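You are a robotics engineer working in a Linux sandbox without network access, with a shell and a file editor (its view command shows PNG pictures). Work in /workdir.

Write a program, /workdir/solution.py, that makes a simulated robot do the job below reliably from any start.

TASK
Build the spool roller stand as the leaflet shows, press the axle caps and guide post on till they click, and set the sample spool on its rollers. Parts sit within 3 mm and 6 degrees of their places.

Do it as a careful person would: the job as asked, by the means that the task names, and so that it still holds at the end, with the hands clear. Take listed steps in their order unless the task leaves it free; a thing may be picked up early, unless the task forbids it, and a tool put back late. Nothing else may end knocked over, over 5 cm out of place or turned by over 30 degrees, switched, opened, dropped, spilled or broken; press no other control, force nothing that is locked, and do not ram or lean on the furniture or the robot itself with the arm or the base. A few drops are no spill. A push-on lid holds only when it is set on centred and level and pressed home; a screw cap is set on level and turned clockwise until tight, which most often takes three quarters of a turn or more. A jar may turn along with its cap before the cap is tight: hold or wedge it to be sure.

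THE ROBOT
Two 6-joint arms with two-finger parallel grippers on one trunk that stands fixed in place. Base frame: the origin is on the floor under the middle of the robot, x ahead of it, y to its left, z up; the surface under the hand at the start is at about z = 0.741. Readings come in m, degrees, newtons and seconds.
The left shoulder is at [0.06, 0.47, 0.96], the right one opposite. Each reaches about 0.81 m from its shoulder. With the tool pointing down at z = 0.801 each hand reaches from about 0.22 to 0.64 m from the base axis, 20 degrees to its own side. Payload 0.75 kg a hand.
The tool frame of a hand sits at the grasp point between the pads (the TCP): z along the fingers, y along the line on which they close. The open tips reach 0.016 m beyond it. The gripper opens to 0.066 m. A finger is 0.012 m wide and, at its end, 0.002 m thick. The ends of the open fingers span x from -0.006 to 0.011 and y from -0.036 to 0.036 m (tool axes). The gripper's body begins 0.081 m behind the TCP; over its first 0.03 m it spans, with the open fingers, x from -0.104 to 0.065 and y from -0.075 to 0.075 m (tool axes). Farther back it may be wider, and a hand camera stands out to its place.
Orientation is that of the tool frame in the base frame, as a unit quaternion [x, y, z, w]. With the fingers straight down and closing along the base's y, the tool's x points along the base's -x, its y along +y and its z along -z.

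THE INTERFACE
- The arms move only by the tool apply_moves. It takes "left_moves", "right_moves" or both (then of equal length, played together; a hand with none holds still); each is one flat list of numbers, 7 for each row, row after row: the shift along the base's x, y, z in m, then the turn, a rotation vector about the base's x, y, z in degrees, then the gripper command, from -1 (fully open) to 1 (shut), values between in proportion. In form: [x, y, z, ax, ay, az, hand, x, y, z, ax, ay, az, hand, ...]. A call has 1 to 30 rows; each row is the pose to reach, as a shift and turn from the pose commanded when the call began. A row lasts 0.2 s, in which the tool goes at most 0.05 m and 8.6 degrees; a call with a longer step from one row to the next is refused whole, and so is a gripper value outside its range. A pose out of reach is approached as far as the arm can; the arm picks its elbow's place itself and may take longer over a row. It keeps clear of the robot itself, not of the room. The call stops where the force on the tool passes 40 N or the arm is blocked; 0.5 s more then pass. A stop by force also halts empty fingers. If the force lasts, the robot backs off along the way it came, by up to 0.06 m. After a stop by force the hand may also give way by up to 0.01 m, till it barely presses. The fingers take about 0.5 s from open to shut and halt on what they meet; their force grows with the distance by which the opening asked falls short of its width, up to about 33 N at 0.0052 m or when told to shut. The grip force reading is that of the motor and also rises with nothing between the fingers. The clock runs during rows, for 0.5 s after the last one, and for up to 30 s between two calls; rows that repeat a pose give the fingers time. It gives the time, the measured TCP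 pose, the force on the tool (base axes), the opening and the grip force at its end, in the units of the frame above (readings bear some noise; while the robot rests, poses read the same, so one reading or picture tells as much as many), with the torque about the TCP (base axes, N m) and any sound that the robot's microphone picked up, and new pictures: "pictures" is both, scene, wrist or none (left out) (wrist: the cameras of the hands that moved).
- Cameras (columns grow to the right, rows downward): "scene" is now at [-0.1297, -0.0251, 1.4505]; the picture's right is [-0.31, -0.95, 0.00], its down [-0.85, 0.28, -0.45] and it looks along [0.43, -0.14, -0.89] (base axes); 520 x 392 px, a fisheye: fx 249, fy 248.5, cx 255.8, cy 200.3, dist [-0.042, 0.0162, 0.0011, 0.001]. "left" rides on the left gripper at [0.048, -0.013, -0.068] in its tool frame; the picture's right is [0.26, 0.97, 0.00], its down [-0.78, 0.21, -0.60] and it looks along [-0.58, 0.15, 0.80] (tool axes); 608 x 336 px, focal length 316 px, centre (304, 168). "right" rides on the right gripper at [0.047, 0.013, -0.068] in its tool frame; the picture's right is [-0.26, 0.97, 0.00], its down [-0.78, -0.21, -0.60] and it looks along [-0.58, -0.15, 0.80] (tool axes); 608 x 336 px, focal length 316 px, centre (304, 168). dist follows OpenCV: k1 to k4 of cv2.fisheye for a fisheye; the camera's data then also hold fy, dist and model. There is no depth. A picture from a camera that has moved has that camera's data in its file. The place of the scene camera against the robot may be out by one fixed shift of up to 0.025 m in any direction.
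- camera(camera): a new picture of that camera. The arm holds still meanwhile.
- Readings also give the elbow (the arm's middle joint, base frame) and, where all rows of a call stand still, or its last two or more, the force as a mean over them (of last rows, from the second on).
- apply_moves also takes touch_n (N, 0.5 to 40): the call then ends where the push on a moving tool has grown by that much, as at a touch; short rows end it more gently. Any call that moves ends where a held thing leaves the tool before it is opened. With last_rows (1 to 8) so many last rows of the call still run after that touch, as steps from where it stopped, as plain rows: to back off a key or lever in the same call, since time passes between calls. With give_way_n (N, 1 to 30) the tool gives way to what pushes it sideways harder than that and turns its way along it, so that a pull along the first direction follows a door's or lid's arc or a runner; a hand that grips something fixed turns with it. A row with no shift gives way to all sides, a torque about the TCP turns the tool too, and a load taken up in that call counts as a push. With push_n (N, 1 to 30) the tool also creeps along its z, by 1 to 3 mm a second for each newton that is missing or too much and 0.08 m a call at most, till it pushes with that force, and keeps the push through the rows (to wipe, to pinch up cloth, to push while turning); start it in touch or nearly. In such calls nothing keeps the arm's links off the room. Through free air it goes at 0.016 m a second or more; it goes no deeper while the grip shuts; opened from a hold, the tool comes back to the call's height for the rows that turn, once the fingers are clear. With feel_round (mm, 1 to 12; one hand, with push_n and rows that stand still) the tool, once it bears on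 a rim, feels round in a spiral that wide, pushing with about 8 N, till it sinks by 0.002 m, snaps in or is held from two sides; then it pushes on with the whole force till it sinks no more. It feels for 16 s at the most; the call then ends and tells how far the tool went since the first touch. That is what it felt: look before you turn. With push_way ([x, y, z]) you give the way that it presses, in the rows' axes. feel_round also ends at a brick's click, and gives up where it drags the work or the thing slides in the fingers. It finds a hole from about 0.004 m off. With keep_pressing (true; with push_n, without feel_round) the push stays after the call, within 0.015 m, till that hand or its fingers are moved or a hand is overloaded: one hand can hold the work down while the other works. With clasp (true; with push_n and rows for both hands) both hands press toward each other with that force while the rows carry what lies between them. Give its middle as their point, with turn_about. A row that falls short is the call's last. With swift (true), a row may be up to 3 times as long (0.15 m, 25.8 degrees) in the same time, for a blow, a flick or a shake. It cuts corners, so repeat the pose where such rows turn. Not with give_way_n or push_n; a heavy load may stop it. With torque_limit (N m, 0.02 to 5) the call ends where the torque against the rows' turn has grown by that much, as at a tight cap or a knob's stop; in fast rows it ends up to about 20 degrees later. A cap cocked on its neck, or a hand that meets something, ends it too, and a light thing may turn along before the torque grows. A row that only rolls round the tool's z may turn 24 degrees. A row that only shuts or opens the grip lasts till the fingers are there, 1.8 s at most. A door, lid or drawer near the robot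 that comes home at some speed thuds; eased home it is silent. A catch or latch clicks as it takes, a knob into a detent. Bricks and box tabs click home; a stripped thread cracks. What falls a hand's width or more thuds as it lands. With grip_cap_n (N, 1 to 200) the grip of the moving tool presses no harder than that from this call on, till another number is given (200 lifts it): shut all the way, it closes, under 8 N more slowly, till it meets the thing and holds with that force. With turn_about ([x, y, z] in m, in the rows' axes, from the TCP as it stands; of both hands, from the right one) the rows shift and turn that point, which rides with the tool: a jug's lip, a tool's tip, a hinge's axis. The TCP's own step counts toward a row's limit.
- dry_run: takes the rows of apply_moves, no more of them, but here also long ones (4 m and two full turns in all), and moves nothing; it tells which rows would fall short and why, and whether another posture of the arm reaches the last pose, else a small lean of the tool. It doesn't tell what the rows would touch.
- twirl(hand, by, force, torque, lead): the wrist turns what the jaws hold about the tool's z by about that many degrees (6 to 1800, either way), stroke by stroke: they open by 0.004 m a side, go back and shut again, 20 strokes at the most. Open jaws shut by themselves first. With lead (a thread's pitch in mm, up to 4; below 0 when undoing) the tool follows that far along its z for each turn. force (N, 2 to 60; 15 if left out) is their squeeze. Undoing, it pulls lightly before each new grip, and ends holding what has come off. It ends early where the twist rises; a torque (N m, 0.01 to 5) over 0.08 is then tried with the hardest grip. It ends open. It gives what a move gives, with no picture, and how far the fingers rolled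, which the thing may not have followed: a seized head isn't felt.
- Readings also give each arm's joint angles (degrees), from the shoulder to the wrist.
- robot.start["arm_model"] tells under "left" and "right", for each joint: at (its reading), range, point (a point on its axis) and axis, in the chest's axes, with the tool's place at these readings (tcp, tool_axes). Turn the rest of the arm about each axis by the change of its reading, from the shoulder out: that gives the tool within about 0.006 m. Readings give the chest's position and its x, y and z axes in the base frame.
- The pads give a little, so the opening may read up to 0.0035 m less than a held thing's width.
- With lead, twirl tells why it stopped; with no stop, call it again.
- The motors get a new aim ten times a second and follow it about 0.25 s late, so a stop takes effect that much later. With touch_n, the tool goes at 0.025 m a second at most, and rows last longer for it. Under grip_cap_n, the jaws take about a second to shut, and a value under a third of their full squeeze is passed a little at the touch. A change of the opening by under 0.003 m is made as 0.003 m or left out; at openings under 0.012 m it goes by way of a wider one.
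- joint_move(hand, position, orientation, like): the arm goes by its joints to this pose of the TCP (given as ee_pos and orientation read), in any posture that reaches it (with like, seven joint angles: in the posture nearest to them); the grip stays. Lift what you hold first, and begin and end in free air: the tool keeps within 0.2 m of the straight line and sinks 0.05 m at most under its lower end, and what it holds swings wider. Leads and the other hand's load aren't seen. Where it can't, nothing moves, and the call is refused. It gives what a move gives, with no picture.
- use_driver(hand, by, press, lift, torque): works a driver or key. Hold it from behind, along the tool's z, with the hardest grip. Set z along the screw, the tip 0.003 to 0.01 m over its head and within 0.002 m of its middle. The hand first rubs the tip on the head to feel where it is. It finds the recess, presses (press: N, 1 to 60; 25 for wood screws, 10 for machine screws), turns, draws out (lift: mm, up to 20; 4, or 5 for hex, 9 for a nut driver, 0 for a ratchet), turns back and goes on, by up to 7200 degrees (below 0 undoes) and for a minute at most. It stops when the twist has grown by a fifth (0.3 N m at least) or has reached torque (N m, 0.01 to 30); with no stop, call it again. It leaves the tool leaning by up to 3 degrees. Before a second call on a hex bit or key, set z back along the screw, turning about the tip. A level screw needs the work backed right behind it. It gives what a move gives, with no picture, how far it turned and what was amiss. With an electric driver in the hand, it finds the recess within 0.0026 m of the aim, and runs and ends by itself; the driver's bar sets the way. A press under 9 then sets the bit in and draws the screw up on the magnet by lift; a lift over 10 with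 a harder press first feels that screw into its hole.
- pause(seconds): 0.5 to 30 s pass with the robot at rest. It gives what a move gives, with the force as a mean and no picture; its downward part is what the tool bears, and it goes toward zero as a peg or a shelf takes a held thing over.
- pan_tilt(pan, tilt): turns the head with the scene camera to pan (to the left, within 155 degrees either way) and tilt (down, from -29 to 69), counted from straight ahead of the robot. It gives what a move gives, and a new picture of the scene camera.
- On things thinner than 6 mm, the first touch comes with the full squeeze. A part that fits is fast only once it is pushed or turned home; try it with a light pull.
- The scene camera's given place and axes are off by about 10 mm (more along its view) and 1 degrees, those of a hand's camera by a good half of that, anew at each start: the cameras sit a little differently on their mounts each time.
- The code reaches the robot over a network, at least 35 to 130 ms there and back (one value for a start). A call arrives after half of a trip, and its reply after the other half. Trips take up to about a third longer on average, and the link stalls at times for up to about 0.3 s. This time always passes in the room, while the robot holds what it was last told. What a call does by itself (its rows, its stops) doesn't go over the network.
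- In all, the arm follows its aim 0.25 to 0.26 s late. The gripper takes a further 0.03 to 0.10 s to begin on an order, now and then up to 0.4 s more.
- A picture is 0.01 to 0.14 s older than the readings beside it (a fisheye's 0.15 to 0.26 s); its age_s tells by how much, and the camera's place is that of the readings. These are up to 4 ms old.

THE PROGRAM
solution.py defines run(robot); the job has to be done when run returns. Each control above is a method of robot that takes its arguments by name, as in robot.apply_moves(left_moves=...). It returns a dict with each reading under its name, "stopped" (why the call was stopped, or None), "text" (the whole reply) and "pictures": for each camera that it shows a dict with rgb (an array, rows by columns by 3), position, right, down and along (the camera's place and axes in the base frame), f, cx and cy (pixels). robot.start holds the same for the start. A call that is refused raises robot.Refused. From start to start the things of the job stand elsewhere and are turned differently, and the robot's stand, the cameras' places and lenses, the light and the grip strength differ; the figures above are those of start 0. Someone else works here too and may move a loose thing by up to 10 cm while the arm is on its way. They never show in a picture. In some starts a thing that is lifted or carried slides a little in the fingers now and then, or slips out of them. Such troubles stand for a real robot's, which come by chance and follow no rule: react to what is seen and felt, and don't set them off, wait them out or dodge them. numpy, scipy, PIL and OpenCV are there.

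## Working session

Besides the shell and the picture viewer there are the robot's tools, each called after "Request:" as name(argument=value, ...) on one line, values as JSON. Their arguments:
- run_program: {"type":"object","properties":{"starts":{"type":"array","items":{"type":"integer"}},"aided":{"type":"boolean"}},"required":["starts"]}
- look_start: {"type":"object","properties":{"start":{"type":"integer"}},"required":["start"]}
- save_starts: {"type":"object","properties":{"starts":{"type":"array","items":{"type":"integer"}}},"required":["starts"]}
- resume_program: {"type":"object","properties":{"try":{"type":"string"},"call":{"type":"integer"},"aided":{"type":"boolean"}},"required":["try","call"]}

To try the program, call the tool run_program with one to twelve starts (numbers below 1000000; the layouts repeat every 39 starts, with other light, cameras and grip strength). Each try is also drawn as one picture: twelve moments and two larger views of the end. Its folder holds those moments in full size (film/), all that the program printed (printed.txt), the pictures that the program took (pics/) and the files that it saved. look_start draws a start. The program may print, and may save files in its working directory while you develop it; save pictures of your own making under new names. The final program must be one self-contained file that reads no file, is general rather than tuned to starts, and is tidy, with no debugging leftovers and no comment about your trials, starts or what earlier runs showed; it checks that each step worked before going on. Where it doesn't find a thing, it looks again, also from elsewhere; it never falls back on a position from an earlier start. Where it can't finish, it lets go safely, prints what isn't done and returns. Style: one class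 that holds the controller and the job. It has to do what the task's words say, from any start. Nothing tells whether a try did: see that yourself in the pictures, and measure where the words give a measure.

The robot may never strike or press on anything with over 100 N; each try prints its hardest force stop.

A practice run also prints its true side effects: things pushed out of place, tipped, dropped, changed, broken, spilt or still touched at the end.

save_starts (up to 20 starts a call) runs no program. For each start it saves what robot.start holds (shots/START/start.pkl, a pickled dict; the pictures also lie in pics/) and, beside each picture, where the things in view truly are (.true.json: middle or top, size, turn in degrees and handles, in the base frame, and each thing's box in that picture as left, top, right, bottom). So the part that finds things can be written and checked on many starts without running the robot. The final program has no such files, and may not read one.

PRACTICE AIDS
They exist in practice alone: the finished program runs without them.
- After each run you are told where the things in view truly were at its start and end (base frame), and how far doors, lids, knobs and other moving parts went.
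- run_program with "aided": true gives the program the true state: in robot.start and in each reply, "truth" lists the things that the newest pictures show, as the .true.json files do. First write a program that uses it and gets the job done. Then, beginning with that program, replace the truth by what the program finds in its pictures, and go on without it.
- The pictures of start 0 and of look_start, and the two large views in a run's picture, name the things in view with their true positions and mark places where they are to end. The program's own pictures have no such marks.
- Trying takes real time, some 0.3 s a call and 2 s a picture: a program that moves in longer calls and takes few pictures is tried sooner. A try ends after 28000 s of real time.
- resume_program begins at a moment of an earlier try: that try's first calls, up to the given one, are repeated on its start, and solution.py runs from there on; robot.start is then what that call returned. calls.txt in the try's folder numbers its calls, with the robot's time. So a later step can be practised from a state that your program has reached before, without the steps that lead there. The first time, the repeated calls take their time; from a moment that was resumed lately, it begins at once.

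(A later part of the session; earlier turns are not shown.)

```bash
cd /workdir && tools/fd.sh 085 | sed 's/R;//g' | cut -c1-2300; grep -c REFUSED runs/085*/ev.txt
```

```text
6 seat 6:17 -.7 .21.7 ;v0 17.6:0 0 0;v6 16.1:0 0 0;v16 15.6:0 0 0;v20 14.4:0 0 0;|-35 1 0 t8 |36 -0 0 t-6 |-1 0 0 t-2 |18 -0 0 t1;vr 11.6 ;|-36 1 0 t5 |36 -0 0 t-6 |16 -1 0 t0 ;v18 13.7:0 0 0;|-35 -0 0 t8 |36 -0 0 t-6 |-1 -1 0 t-2 |16 -1 0 ;vr 11.4 ;|36 -1 1 t-7 |15 -1 1 t0 ;v23 11.5:1 0 0;|-34 1 0 t6 |36 -1 1 t-7 |-0 -1 1 t-2 |15 -1 1 t;vr 11.7 ;|-35 0 1 t2 |35 -1 1 t-7 |14 -1 1 t0 ;v20 10.3:0 0 0;|-36 0 0 t5 |35 -0 1 t-6 |-1 -0 0 t-2 |13 -0 1 t;vr 11.7 ;|-36 0 0 t4 |35 -0 1 t-7 |13 -0 1 t1 ;v20 10:0 0 0;|-35 1 1 t6 |35 -1 1 t-6 |12 -0 1 t0 ;vr 12.1 ;|-35 1 1 t4 |35 -1 1 t-7 |12 -0 1 t0 ;v20 7.6:0 1 0;|-35 1 1 t6 |35 -1 1 t-7 |11 -1 1 t0 ;vr 12.2 ;|-35 1 1 t5 |35 -1 1 t-7 |11 -1 1 t0 ;v19 7.2:0 1 0;|-36 1 1 t6 |34 -0 1 t-7 |-2 1 1 t-2 |10 -0 1 t1;vr 11.7 ;|-37 1 2 t0 |35 -1 2 t-8 |9 0 2 t0 ;v22 5.5:0 0 1;|-36 1 1 t6 |34 -1 2 t-7 |-1 1 2 t-2 |9 0 2 t0 ;vr 12.1 ;|-36 1 2 t4 |34 -1 2 t-7 |8 -0 2 t0 ;v19 4.7:0 1 1;|-35 2 1 t5 |35 -1 2 t-7 |8 -0 2 t1 ;vr 4.1 ;|-35 2 1 t5 |35 -1 2 t-7 |8 -0 2 t1 ;v19 4.5:0 0 1;|34 -1 1 t-8 |6 -1 1 t1 ;vr 4.1 ;|34 -1 1 t-7 |6 -1 1 t1 ;v22 3.2:0 0 0;|35 -1 1 t-7 |7 -1 1 t1 ;vr 4.1 ;|-37 -0 0 t-4 |35 -1 2 t-7 |7 -1 1 t1 ;v21 3:0 0 0;|-37 -0 0 t-3 |35 -1 1 t-7 |7 -1 1 t1 ;vr 4.1 ;|-37 -0 0 t-3 |35 -1 1 t-7 |7 -1 1 t1 ;v21 3:0 0 0;|-37 -0 0 t-3 |35 -1 1 t-7 |7 -1 1 t1 ;vr 4.1 ;|-37 -0 0 t-4 |35 -1 1 t-7 |7 -1 1 t1 ;v21 2.8:0 0 0;1 |34 -1 1 t-7 |5 -1 1 t1 ;vr 4.3 ;1 |34 -1 1 t-7 |5 -1 1 t1 ;v20 2.5:0 0 0;1 |35 -1 1 t-7 |-1 -1 1 t-2 |6 -1 1 t1 ;vr 4.6 ;1 |35 -1 1 t-8 |6 -1 1 t1 ;v19 2:-1 0 1;1 |34 -2 2 t-8 |-1 -1 1 t-2 |5 -1 1 t2 ;vr 3.2 ;1 |34 -2 2 t-8 |5 -1 1 t1 ;v26 1.6:-1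 1 1;1 |35 -1 2 t-8 |5 -0 1 t1 ;vr 4.4 ;1 |35 -1 2 t-8 |5 -0 1 t1 ;v25 1.6:0 0 1;1 |-37 1 0 t-2 |35 -2 2 t-8 |6 -0 1 t1 ;vr 4.9 ;1 |-37 1 1 t-2 |35 -2 2 t-8 |6 -0 1 t1 ;v26 1.4:0 0 0;1 |35 -1 2 t-8 |5 -1 1 t1 ;vr 3.7 ;1 |35 -1 2 t-8 |5 -0 1 t1 ;v23 .9:0 0 0;2 |34 -1 2 t-8 |-1 -1 1 t-2 |4 -1 1 t1 ;vr 3.7 ;1 |35 -1 2 t-8 |5 -1 1 t1 ;v23 .8:0 0 0;1 |35 -1 2 t-8 |-0 -1 1 t-2 |5 -0 1 t1 ;vr 3.7 ;1 |35 -1 2 t-8 |5 -0 1 t1 ;v23 .8:0 0 0;2 |34 -1 2 t-8 |-2 -1 1 t-2 |4 -0 1 t1 ;vr 3.4 ;2 |34 -1 2 t-8 |4 -0 1 t1 ;v22 .8:0 0 0;2 |35 -2 2 t-8 |5 -0 1 t1 ;vr 4.8 ;2 |35 -2 2 t-8 |5 -0 1 t1 ;v22 .6:-1 0 1;1 |35 -2 2 t-9 |-1 -1 1 t-2 |4 -0 1 t2 ;vr 3.9 ;1 |35 -2 2 t-9 |1 -1 1 t-2 |4 
0
```

```bash
cd /workdir && python3 - <<'E'
import pickle,numpy as np
L=pickle.load(open('runs/085_start2/log.pkl','rb')); o=[]; last=None
for i,c in enumerate(L['calls']):
    r=c[2]
    if isinstance(r,str): continue
    if c[0]!='camera': last=r; continue
    T=r['truth']; T=T['things'] if isinstance(T,dict) else T
    B=[t for t in T if t['name']=='roller stand base']
    if B and last and 30<i<125 and last['left_grip_width']<.014: o.append((i,B[0]['yaw'],[round(x*1000) for x in B[0]['centre'][:2]],[round(x*1000) for x in last['left_ee_pos']],round(last['left_grip_force']),[round(x) for x in last['left_contact_force']]))
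for x in o: print(*x)
E
tools/fd.sh 085 | tail -c 300
```

```text
58 -103.0 [343, 5] [417, 24, 794] 23 [0, 2, 8]
65 -103.0 [343, 4] [416, 24, 795] 26 [2, -2, 9]
72 -101.0 [343, 3] [416, 24, 796] 24 [-3, 5, 1]
79 -101.0 [342, 2] [418, 24, 795] 27 [2, -2, 3]
84 -100.0 [342, 1] [417, 24, 796] 28 [1, -2, 2]
92 -99.0 [342, 1] [418, 24, 795] 26 [2, -2, 3]
97 -100.0 [342, 1] [418, 24, 796] 23 [-5, 5, 2]
102 -99.0 [342, 1] [418, 26, 796] 28 [-5, 5, 3]
109 -98.0 [341, 1] [420, 24, 799] 0 [1, 0, 2]
114 -98.0 [341, 0] [419, 24, 798] 1 [3, -3, 2]
119 -97.0 [341, 0] [419, 25, 797] 0 [1, 0, 0]
124 -97.0 [341, 0] [419, 23, 798] 0 [1, 0, 1]
 2 t-8 |-2 -1 1 t-2 |4 -0 1 t1 ;vr 3.4 ;2 |34 -1 2 t-8 |4 -0 1 t1 ;v22 .8:0 0 0;2 |35 -2 2 t-8 |5 -0 1 t1 ;vr 4.8 ;2 |35 -2 2 t-8 |5 -0 1 t1 ;v22 .6:-1 0 1;1 |35 -2 2 t-9 |-1 -1 1 t-2 |4 -0 1 t2 ;vr 3.9 ;1 |35 -2 2 t-9 |1 -1 1 t-2 |4 -0 1 t2 ;v21 .4:-1 0 0;220 220 calls 55 pics 1579.5 s; real 514 ;
```

```bash
cd /workdir && python3 - <<'E'
import pickle,numpy as np
L=pickle.load(open('runs/085_start2/log.pkl','rb'))
print(*[f"{i}{c[0][0]} w{c[2]['left_grip_width']*1000:.0f} z{c[2]['left_ee_pos'][2]*1000:.1f} f{c[2]['left_contact_force'][2]:.0f};" for i,c in enumerate(L['calls']) if (18<i<28 or 53<i<82) and c[0]!='camera'])
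print(L['calls'][66][2]['text'][:300])
E
```

```text
19j w22 z812.0 f2; 20j w22 z804.0 f2; 21j w22 z802.5 f1; 22j w22 z796.9 f2; 23j w22 z795.5 f2; 24j w22 z794.8 f1; 25j w22 z795.1 f-0; 26j w22 z795.1 f-1; 27j w22 z792.9 f7; 54a w22 z792.6 f7; 55a w22 z792.7 f8; 56j w22 z792.7 f7; 57a w12 z794.4 f8; 59a w22 z793.1 f6; 61a w22 z793.1 f7; 62a w22 z793.0 f7; 63j w22 z793.0 f6; 64a w11 z794.6 f9; 66a w22 z794.5 f-0; 68a w22 z794.5 f0; 69a w22 z794.5 f0; 70j w22 z794.5 f0; 71a w12 z795.6 f1; 73a w22 z794.1 f1; 75a w22 z794.1 f-1; 76a w22 z794.1 f1; 77j w22 z794.1 f1; 78a w12 z794.7 f3; 80a w22 z794.6 f-1;
time: 1388.9
left_ee_pos: [0.4164, 0.024, 0.7945]
left_orientation: [0.124, 0.978, -0.13, -0.102]
left_contact_force: [-2.3, 2.0, -0.3]
left_mean force: [-2.13, 1.99, 0.57]
left_wrist_torque: [-0.04, -0.04, 0.02]
left_grip_width: 0.0224
left_grip_force: 0.0
left_joint angles: [44.8, 56.3, 0.0, 52.0,
```

```bash
cd /workdir && cat > /tmp/e.py <<'E'
exec(open('/workdir/tools/ed.py').read())
fn('squeeze','''
    def ratchet(self, arm):
        """Draws a far bearing onto the axle by its play in the pocket; tells whether the fingers caught it."""
        opening = arm.opening
        self.set_fingers(arm, 4)
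        caught = arm.width > 8 * MM
        self.set_fingers(arm, opening)
        self.brace(arm, arm.push[:3])
        return caught

    def squeeze(self, arm, grip, helper):
        """Shuts the fingers like a vice, till a snap or till they get no further. The hand follows as they close.

        The fingers can push an axle through one tight bearing, but not through two at once; so they take
        turns with the helper's ratchet.
        """
        snaps, out, clamp, stalls = self.snaps, np.inf, 0, 0
        while (self.snaps == snaps or clamp < 12) and out > -6 * MM and stalls < (4 if out > -MM else 2):
            before, hardest = arm.width, arm.opening < arm.width / MM - 10.5
            if not hardest:
                self.set_fingers(arm, arm.opening - 3.2)
            elif helper and not self.ratchet(helper):
                break
            clamp, out = self.reply[arm.side + '_grip_force'], arm.width - grip.shut
            self.drive(arm, inverse(arm.side, self.base.pose @ grip.at(out)), free=False)
            stalls = stalls + hardest if before - arm.width < 0.25 * MM else 0
            print('dbg vice', 'r' * int(hardest), round(clamp), round(out / MM, 1))
        arm.push = wrench(-Z * 6)
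        self.drive(arm, inverse(arm.side, pose(-Z * 1.5 * MM) @ arm.pose), free=False)
        self.set_fingers(arm, arm.width / MM - 2.5)
''')
sub("self.brace(helper, 12 * np.cross","self.brace(helper, 16 * np.cross")
sub("step.short + 4.5 * MM if","step.short + 2.7 * MM if")
E
python3 /tmp/e.py; cat > tools/x16.py <<'E'

s0 = Builder.seating
def seating(self, n):
    r = s0(self, n)
    if 5 < n < 10 and self.parts[n].on is self.base: print('dbg vice', rel(self, STEPS[n].seat[1, 3] / MM).replace(' |', '|')[6:])
    return r
Builder.seating = seating
E
python3 tools/resume.py 070_start2 p6 tools/xr.py tools/x16.py
```

```text
070_start2 call 930
```

Request:
resume_program(try="070_start2", call=930, aided=true)

```text
start 2: the program ran to its end; ended at 1550 s after 162 calls; force stops 0; side effects: none; picture: runs/086_start2/film.png
truly, at the start (base frame, m): roller stand base middle [0.331, -0.004, 0.761], turned -2.0 degrees; blue bearing middle [0.404, 0.276, 0.769], turned 158.0 degrees; blue bearing middle [0.377, 0.209, 0.769], turned 158.0 degrees; blue bearing middle [0.465, 0.252, 0.769], turned 158.0 degrees; blue bearing middle [0.438, 0.185, 0.769], turned 158.0 degrees; flanged roller middle [0.516, 0.192, 0.771], turned 158.0 degrees; flanged roller middle [0.581, 0.166, 0.771], turned 158.0 degrees; steel axle middle [0.394, -0.247, 0.767], turned 9.0 degrees; steel axle middle [0.446, -0.237, 0.767], turned 9.0 degrees; small sample spool middle [0.552, -0.214, 0.823], turned 11.0 degrees; filament guide post middle [0.311, -0.147, 0.782], turned -55.0 degrees; bearing rack middle [0.488, 0.203, 0.759], turned -112.0 degrees; axle rack middle [0.5, -0.224, 0.758], turned -79.0 degrees
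truly, at the end (base frame, m): roller stand base middle [0.342, 0.0, 0.761], turned -98.0 degrees; blue bearing middle [0.407, 0.026, 0.773], turned 21.0 degrees; blue bearing middle [0.396, -0.044, 0.773], turned -12.0 degrees; blue bearing middle [0.328, 0.039, 0.773], turned 172.0 degrees; blue bearing middle [0.317, -0.033, 0.773], turned -8.0 degrees; flanged roller middle [0.401, -0.01, 0.772], turned -9.0 degrees; flanged roller middle [0.322, 0.003, 0.772], turned 172.0 degrees; steel axle middle [0.401, -0.01, 0.773], turned -8.0 degrees; steel axle middle [0.446, -0.237, 0.767], turned 9.0 degrees; small sample spool middle [0.552, -0.214, 0.823], turned 11.0 degrees; black axle cap middle [0.288, 0.151, 0.758], turned 62.0 degrees; filament guide post middle [0.311, -0.147, 0.782], turned -55.0 degrees; axle rack middle [0.5, -0.224, 0.758], turned -79.0 degrees; bearing rack middle [0.485, 0.205, 0.759], turned -112.0 degrees; blue t-shirt middle [0.499, 0.632, 0.771], its own corners (two of the hem, then the upper outer ends) [[0.448, 0.611, 0.752], [0.504, 0.638, 0.751], [0.529, 0.569, 0.75], [0.461, 0.749, 0.75]], the middle of its top edge [0.546, 0.665, 0.751], 22% lying open; planet gear middle [0.486, -0.399, 0.761], turned -86.0 degrees
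trouble: 6 the axle cannot be gripped
trouble: 6 the axle cannot be gripped
trouble: 6 the axle cannot be gripped
trouble: 6 the axle cannot be gripped
trouble: 6 the axle cannot be gripped
trouble: 6 the axle cannot be gripped
EXC RuntimeError(RuntimeError('the axle cannot be gripped')) ['build:1678', 'persist:1668']
159 calls 14 pics 1550.3 s; real 363
```

```bash
cd /workdir && tools/ov.sh 086 | cut -c1-3000
```

```text
s6 [16.9 -.7 .2] 1.9;v|-36 0 0 t-6|36 -1 0 t-6|18 0 0 t0;6 P;v0 17.8;v5 16.2;v16 15.6;v20 14.4;v31 13.5;v30 13.2;vr 32 11.1;v32 11;vr 33 8.8;v33 8.3;vr 32 6.4;vr 31 4.2;v30 4;vr 32 2;v31 1.8;vr 34 -.2;vr 28 -2.1;v29 -2.1;vr 29 -2.1;vr 28 -2.1;142 > refind axle;148 trouble: 6 the axle cannot be gripped;151 trouble: 6 the axle cannot be gripped;153 trouble: 6 the axle cannot be gripped;155 trouble: 6 the axle cannot be gripped;157 trouble: 6 the axle cannot be gripped;159 trouble: 6 the axle cannot be gripped;
```

```bash
cd /workdir && cat > /tmp/e.py <<'E'
exec(open('/workdir/tools/ed.py').read())
sub("""        self.set_fingers(arm, arm.width / MM - 2.5)
""","""        self.set_fingers(arm, arm.width / MM - 2.5)
        return max(out + 2 * MM, 0)
""")
sub("""till a snap or till they get no further. The hand follows as they close.

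        The fingers can push an axle through one tight bearing, but not through two at once; so they take
        turns with the helper's ratchet.""","""till a snap or till they get no further; returns the way that is left.

        The hand follows as they close. They can push an axle through one tight bearing, but not through
        two at once, so they take turns with the helper's ratchet.""")
sub("""            self.feed(arm, [self.base.pose @ at(z=-12) @ grip.tool], Z, 32)
""","""            self.feed(arm, [self.base.pose @ at(z=-12) @ grip.tool], Z, 32)
            left = 0
""")
sub("""            self.squeeze(arm, grip, helper)
""","""            left = self.squeeze(arm, grip, helper)
        self.parts[number].pose[:3, 3] = apply(self.base.pose, step.seat[:3, 3] + step.way * left)
""")
sub("certainty((2, 2, 2, 4, 4, 4))):","slack):")
sub("""        outward, views = X * np.sign(apply(seat, focus)[0]), []
""","""        outward, views = X * np.sign(apply(seat, focus)[0]), []
        slack = certainty((8 if thing.kind is AXLE else 2, 2, 2, 4, 4, 4))
""")
sub("if step.kind is kind and not step.presses]","if step.kind is kind]")
E
python3 /tmp/e.py; grep -n "def certainty" -A12 src/50_vision.py; python3 tools/resume.py 070_start2 p6 tools/xr.py tools/x16.py
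```

```text
158:def certainty(spreads, T=np.eye(4), axes=None):
159-    """The inverse covariance of pose T from three spreads in millimetres and three in degrees.
160-
161-    They count along the base's axes, or along and about the axes of the given frame.
162-    """
163-    rows = np.eye(6)
164-    if axes is not None:
165-        rows[:3, 3:] = np.cross(axes[:3, 3] - T[:3, 3], np.eye(3))
166-        rows = np.kron(np.eye(2), axes[:3, :3].T) @ rows
167-    rows /= (np.array(spreads) * np.repeat([MM, DEG], 3))[:, None]
168-    return rows.T @ rows
169-
170-
070_start2 call 930
```

Request:
resume_program(try="070_start2", call=930, aided=true)

```text
start 2: the program ran to its end; ended at 1533 s after 146 calls; force stops 0; side effects: none; picture: runs/087_start2/film.png
truly, at the start (base frame, m): roller stand base middle [0.331, -0.004, 0.761], turned -2.0 degrees; blue bearing middle [0.404, 0.276, 0.769], turned 158.0 degrees; blue bearing middle [0.377, 0.209, 0.769], turned 158.0 degrees; blue bearing middle [0.465, 0.252, 0.769], turned 158.0 degrees; blue bearing middle [0.438, 0.185, 0.769], turned 158.0 degrees; flanged roller middle [0.516, 0.192, 0.771], turned 158.0 degrees; flanged roller middle [0.581, 0.166, 0.771], turned 158.0 degrees; steel axle middle [0.394, -0.247, 0.767], turned 9.0 degrees; steel axle middle [0.446, -0.237, 0.767], turned 9.0 degrees; small sample spool middle [0.552, -0.214, 0.823], turned 11.0 degrees; filament guide post middle [0.311, -0.147, 0.782], turned -55.0 degrees; bearing rack middle [0.488, 0.203, 0.759], turned -112.0 degrees; axle rack middle [0.5, -0.224, 0.758], turned -79.0 degrees
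truly, at the end (base frame, m): roller stand base middle [0.343, 0.001, 0.761], turned -99.0 degrees; blue bearing middle [0.408, 0.026, 0.773], turned 22.0 degrees; blue bearing middle [0.396, -0.044, 0.773], turned -15.0 degrees; blue bearing middle [0.329, 0.04, 0.773], turned 171.0 degrees; blue bearing middle [0.317, -0.031, 0.773], turned -9.0 degrees; flanged roller middle [0.402, -0.01, 0.772], turned -10.0 degrees; flanged roller middle [0.323, 0.004, 0.772], turned 171.0 degrees; steel axle middle [0.401, -0.01, 0.773], turned -9.0 degrees; steel axle middle [0.446, -0.237, 0.767], turned 9.0 degrees; small sample spool middle [0.552, -0.214, 0.823], turned 11.0 degrees; filament guide post middle [0.311, -0.147, 0.782], turned -55.0 degrees; axle rack middle [0.5, -0.224, 0.758], turned -79.0 degrees; bearing rack middle [0.485, 0.205, 0.759], turned -112.0 degrees; blue t-shirt middle [0.499, 0.632, 0.771], its own corners (two of the hem, then the upper outer ends) [[0.448, 0.611, 0.752], [0.504, 0.638, 0.751], [0.529, 0.569, 0.75], [0.461, 0.749, 0.75]], the middle of its top edge [0.546, 0.665, 0.751], 22% lying open; planet gear middle [0.486, -0.399, 0.761], turned -86.0 degrees
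trouble: 7 the axle cannot be gripped
trouble: 7 the axle cannot be gripped
trouble: 7 the axle cannot be gripped
trouble: 7 the axle cannot be gripped
trouble: 7 the axle cannot be gripped
trouble: 7 the axle cannot be gripped
trouble: 7 the axle cannot be gripped
EXC RuntimeError(RuntimeError('the axle cannot be gripped')) ['build:1682', 'persist:1672']
143 calls 12 pics 1532.9 s; real 344
```

```bash
cd /workdir && tools/ov.sh 087 | cut -c1-3000
```

```text
s6 [17.2 -1.1 1] 4;v|-36 0 0 t-6|36 -1 0 t-6|18 0 0 t0;6 P;v0 17.8;v5 16.1;v13 15.6;v20 14.4;v31 13.7;v31 13.4;vr 33 11.5;v32 11;vr 34 8.9;vr 28 6.7;v28 6.7;vr 32 4.9;v31 4.7;vr 33 2.5;vr 28 .4;v28 .4;vr 33 -1.6;v32 -2;vr 31 -2.1;vr 31 -2.1;s6 [-.2 -.4 0] .3;v|-35 0 0 t6|36 -1 0 t-4|2 -1 0 t0;130 trouble: 7 the axle cannot be gripped;133 trouble: 7 the axle cannot be gripped;135 trouble: 7 the axle cannot be gripped;137 trouble: 7 the axle cannot be gripped;139 trouble: 7 the axle cannot be gripped;141 trouble: 7 the axle cannot be gripped;143 trouble: 7 the axle cannot be gripped;
```

```bash
cd /workdir && python3 - <<'E'
exec(open('/workdir/tools/ed.py').read())
sub("""        slack = certainty((8 if thing.kind is AXLE else 2, 2, 2, 4, 4, 4))
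        thing.on, thing.pose = holder, holder.pose @ seat
""","""        thing.on, thing.pose = holder, holder.pose @ seat
        slack = certainty((8 if thing.kind is AXLE else 2, 2, 2, 4, 4, 4), thing.pose, thing.pose)
""")
E
./build.sh; cat > /tmp/t2.py <<'E'
exec(open("/workdir/solution.py").read());exec(open('/workdir/tools/st.py').read())
b=state('087_start2',7); B=b.base.pose; n=7
pk=b.pick_station(b.parts[n]); p=choose_grip(pk); print('pick',p and (p.side,p.cost))
s=b.seat_station(n,B); print('seat costs',s.costs.min(2).round(1)); p=choose_grip(s); print('seat',p and (p.side,p.cost))
print([(h,(lambda k:k and (k.cost,k.strength))(b.backing(n,B,h))) for h in HANDS])
s=b.seat_station(n,B)
for g in range(4,8):
    k=s.costs[1,g].argmin(); grip=AXLE.grips[g]; tool=s.poses[k]@grip.tool
    print(g,[[t.kind.name for t in b.things if not is_clear('right',U,grip.opening,[(t.kind.shape,t.pose)],0,m,l)] for U,m,l in ((pose(s.way_out)@tool,.004,[(AXLE.shape,inv(grip.tool))]),(pose(s.way_out/2)@tool,.0005,[]),(tool,.0005,[]))])
print([(t.kind.name,(apply(inv(B),t.pose[:3,3])/MM).round()) for t in b.things if t.kind in (POST,CAP,SPOOL)])
E
python3 /tmp/t2.py; cat tools/lay.py | head -30
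```

```text
pick ('right', np.float64(0.8545648611926926))
seat costs [[inf inf inf inf inf inf inf inf inf inf inf inf]
 [0.2 0.1 0.2 0.1 0.2 0.1 0.2 0.1 0.2 0.1 0.2 0.1]]
seat None
[('left', None), ('right', (np.float64(0.835438213677304), np.float64(31.249999999999996)))]
4 [['guide post'], [], []]
5 [['guide post'], [], []]
6 [['guide post'], [], []]
7 [['guide post'], [], []]
[('spool', array([177., 240.,  72.])), ('guide post', array([151.,  -9.,  33.])), ('axle cap', array([-299.,  -76.,   10.])), ('axle cap', array([-140.,  -79.,    9.]))]
import json,glob,sys
def things(s):
    seen={}
    for f in glob.glob(f'/workdir/shots/{s}/pics/*.true.json'):
        for t in json.load(open(f))['things']:
            seen[(t['name'],tuple(t['centre']))]=t
    return sorted(seen.values(),key=lambda t:t['name'])
if __name__=='__main__':
    for s in map(int,sys.argv[1:]):
        print('---',s)
        for t in things(s):
            print(t['name'],t['centre'],t['size'],t['yaw'],t['tilt'],t['foot_top_z'],{k:v for k,v in t.items() if k not in('name','centre','size','yaw','tilt','foot_top_z','box')} or '')
```

```bash
cd /workdir && cat > tools/feas4.py <<'E'
_n=__name__; __name__='x'; exec(open('/workdir/tools/feas3.py').read())
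def report(b,B,ns):
    o=''
    for n in ns:
        pk=b.pick_station(b.parts[n],b.base,*b.parts[:n]); l=choose_grip(pk); p=choose_grip(b.step_station(n,B),pk)
        o+=' X' if not l else ' -' if not p else f' {p.side[0]}{p.cost-l.cost:.0f}'
        if STEPS[n].presses: p=b.pressing(n,B,STEPS[n].ratchets); o+='/-' if not p else f'/{p.cost:.0f}'
    return (where(B)+o).replace('0.','.').replace('l0','l').replace('r0','r').replace('/0','')
if _n=='__main__':
  for s in map(int,sys.argv[1:]):
    b=builder(s); t0=time.time(); o=''
    while b.done<12:
        for end in range(12,b.done,-1):
            B=b.best_spot(range(b.done,end))
            if B is not None: break
        else: o+=f' NO{b.done}'; B=b.base.pose; end=b.done+1
        o+=' '+report(b,B,range(max(b.done,5),min(end+1,12))); b.shift(b.base,B)
        for n in range(b.done,end): b.parts[n].on=b.base; b.parts[n].pose=B@STEPS[n].seat
        b.done=end
    print(s,f'{time.time()-t0:.0f}s',o,flush=True)
E
(OMP_NUM_THREADS=1 python3 tools/feas4.py 0 9 15 18 21 37 12 > /tmp/fa.txt 2>&1 &) ; OMP_NUM_THREADS=1 timeout 560 python3 tools/feas4.py 5 14 16 20 23 2 1 > /tmp/fb.txt 2>&1; cat /tmp/fa.txt /tmp/fb.txt
```

```text
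0 56s  (.40,.02,15) l -/- NO6 (.40,.02,15) -/- -/3 (.42,-.02,-120) r2/4 l/1 l r r2
9 47s  (.48,-.08,60) l3 -/3 NO6 (.48,-.08,60) -/3 -/2 NO7 (.48,-.08,60) -/2 l1 (.48,-.10,0) l r r r
15 38s  (.34,-.06,45) l -/1 NO6 (.34,-.06,45) -/1 -/- (.36,-.06,-105) r1 l/1 l r r
18 47s  (.42,-.04,45) l -/- NO6 (.42,-.04,45) -/- -/- (.44,-.04,-120) r4/1 l1/2 l r r1
21 16s  (.48,.26,105) l -/- NO6 (.48,.26,105) -/- -/- NO7 (.48,.26,105) -/- l (.46,.26,-30) l l l l
37 5s  (.34,.06,-135) l r3/2 r1 l l l r2
12 6s  (.36,.02,-105) l r2/1 r1/2 l l r r1
5 3s  (.44,.06,-90) l r6/2 r3/2 l l r1 r1
14 47s  (.54,.14,75) l -/- NO6 (.54,.14,75) -/- -/- NO7 (.54,.14,75) -/- l (.44,.00,-60) l l l r
16 5s  (.38,.10,-90) l r4/2 r1/2 l l l r3
20 176s  (.56,-.38,30) r -/- NO6 (.56,-.38,30) -/- -/- NO7 (.56,-.38,30) -/- r (.46,-.36,-150) r r r r
23 46s  (.42,.06,15) l -/2 NO6 (.42,.06,15) -/2 - (.40,.04,-75) r5/2 l l r r
2 6s  (.34,.00,-105) l r1/1 r1 l l r r
1 8s  (.36,.04,-105) l r1/1 r1/2 l l r r2
```

```bash
cd /workdir && cat > tools/top.py <<'E'
_n=__name__; __name__='x'; exec(open('/workdir/tools/feas3.py').read())
ims=[]
for s in map(int,sys.argv[1:]):
    b=builder(s); im=np.full((230,420,3),255,np.uint8)
    px=lambda P: np.c_[210-P[:,1]*330,270-P[:,0]*330].astype(np.int32)
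    cv2.polylines(im,[cv2.convexHull(px(b.outline))],True,(200,200,0))
    for sh,T in b.fence: cv2.fillConvexPoly(im,cv2.convexHull(px(apply(T,sh.corners))),(220,220,220))
    for t in sorted(b.things,key=lambda t:-t.kind.shape.radius):
        c={'base':(0,200,230),'axle cap':(0,0,0),'guide post':(0,0,255),'spool':(0,150,0),'axle':(0,120,255)}.get(t.kind.name,(200,0,150) if t.on else (150,150,150))
        cv2.fillConvexPoly(im,cv2.convexHull(px(apply(t.pose,t.kind.shape.corners))),c)
    for x in (.3,.4,.5): cv2.circle(im,tuple(px(np.array([[x,0]]))[0].tolist()),2,(255,0,0),-1)
    cv2.putText(im,str(s),(5,15),0,.5,(0,0,0)); cv2.rectangle(im,(0,0),(419,229),(0,0,0)); ims.append(im)
cv2.imwrite('/workdir/v/a.png',np.vstack([np.hstack(ims[i:i+3]) for i in range(0,len(ims),3)]))
E
python3 tools/top.py 0 9 14 15 18 20 21 23 5 && echo ok
```

```text
ok
```

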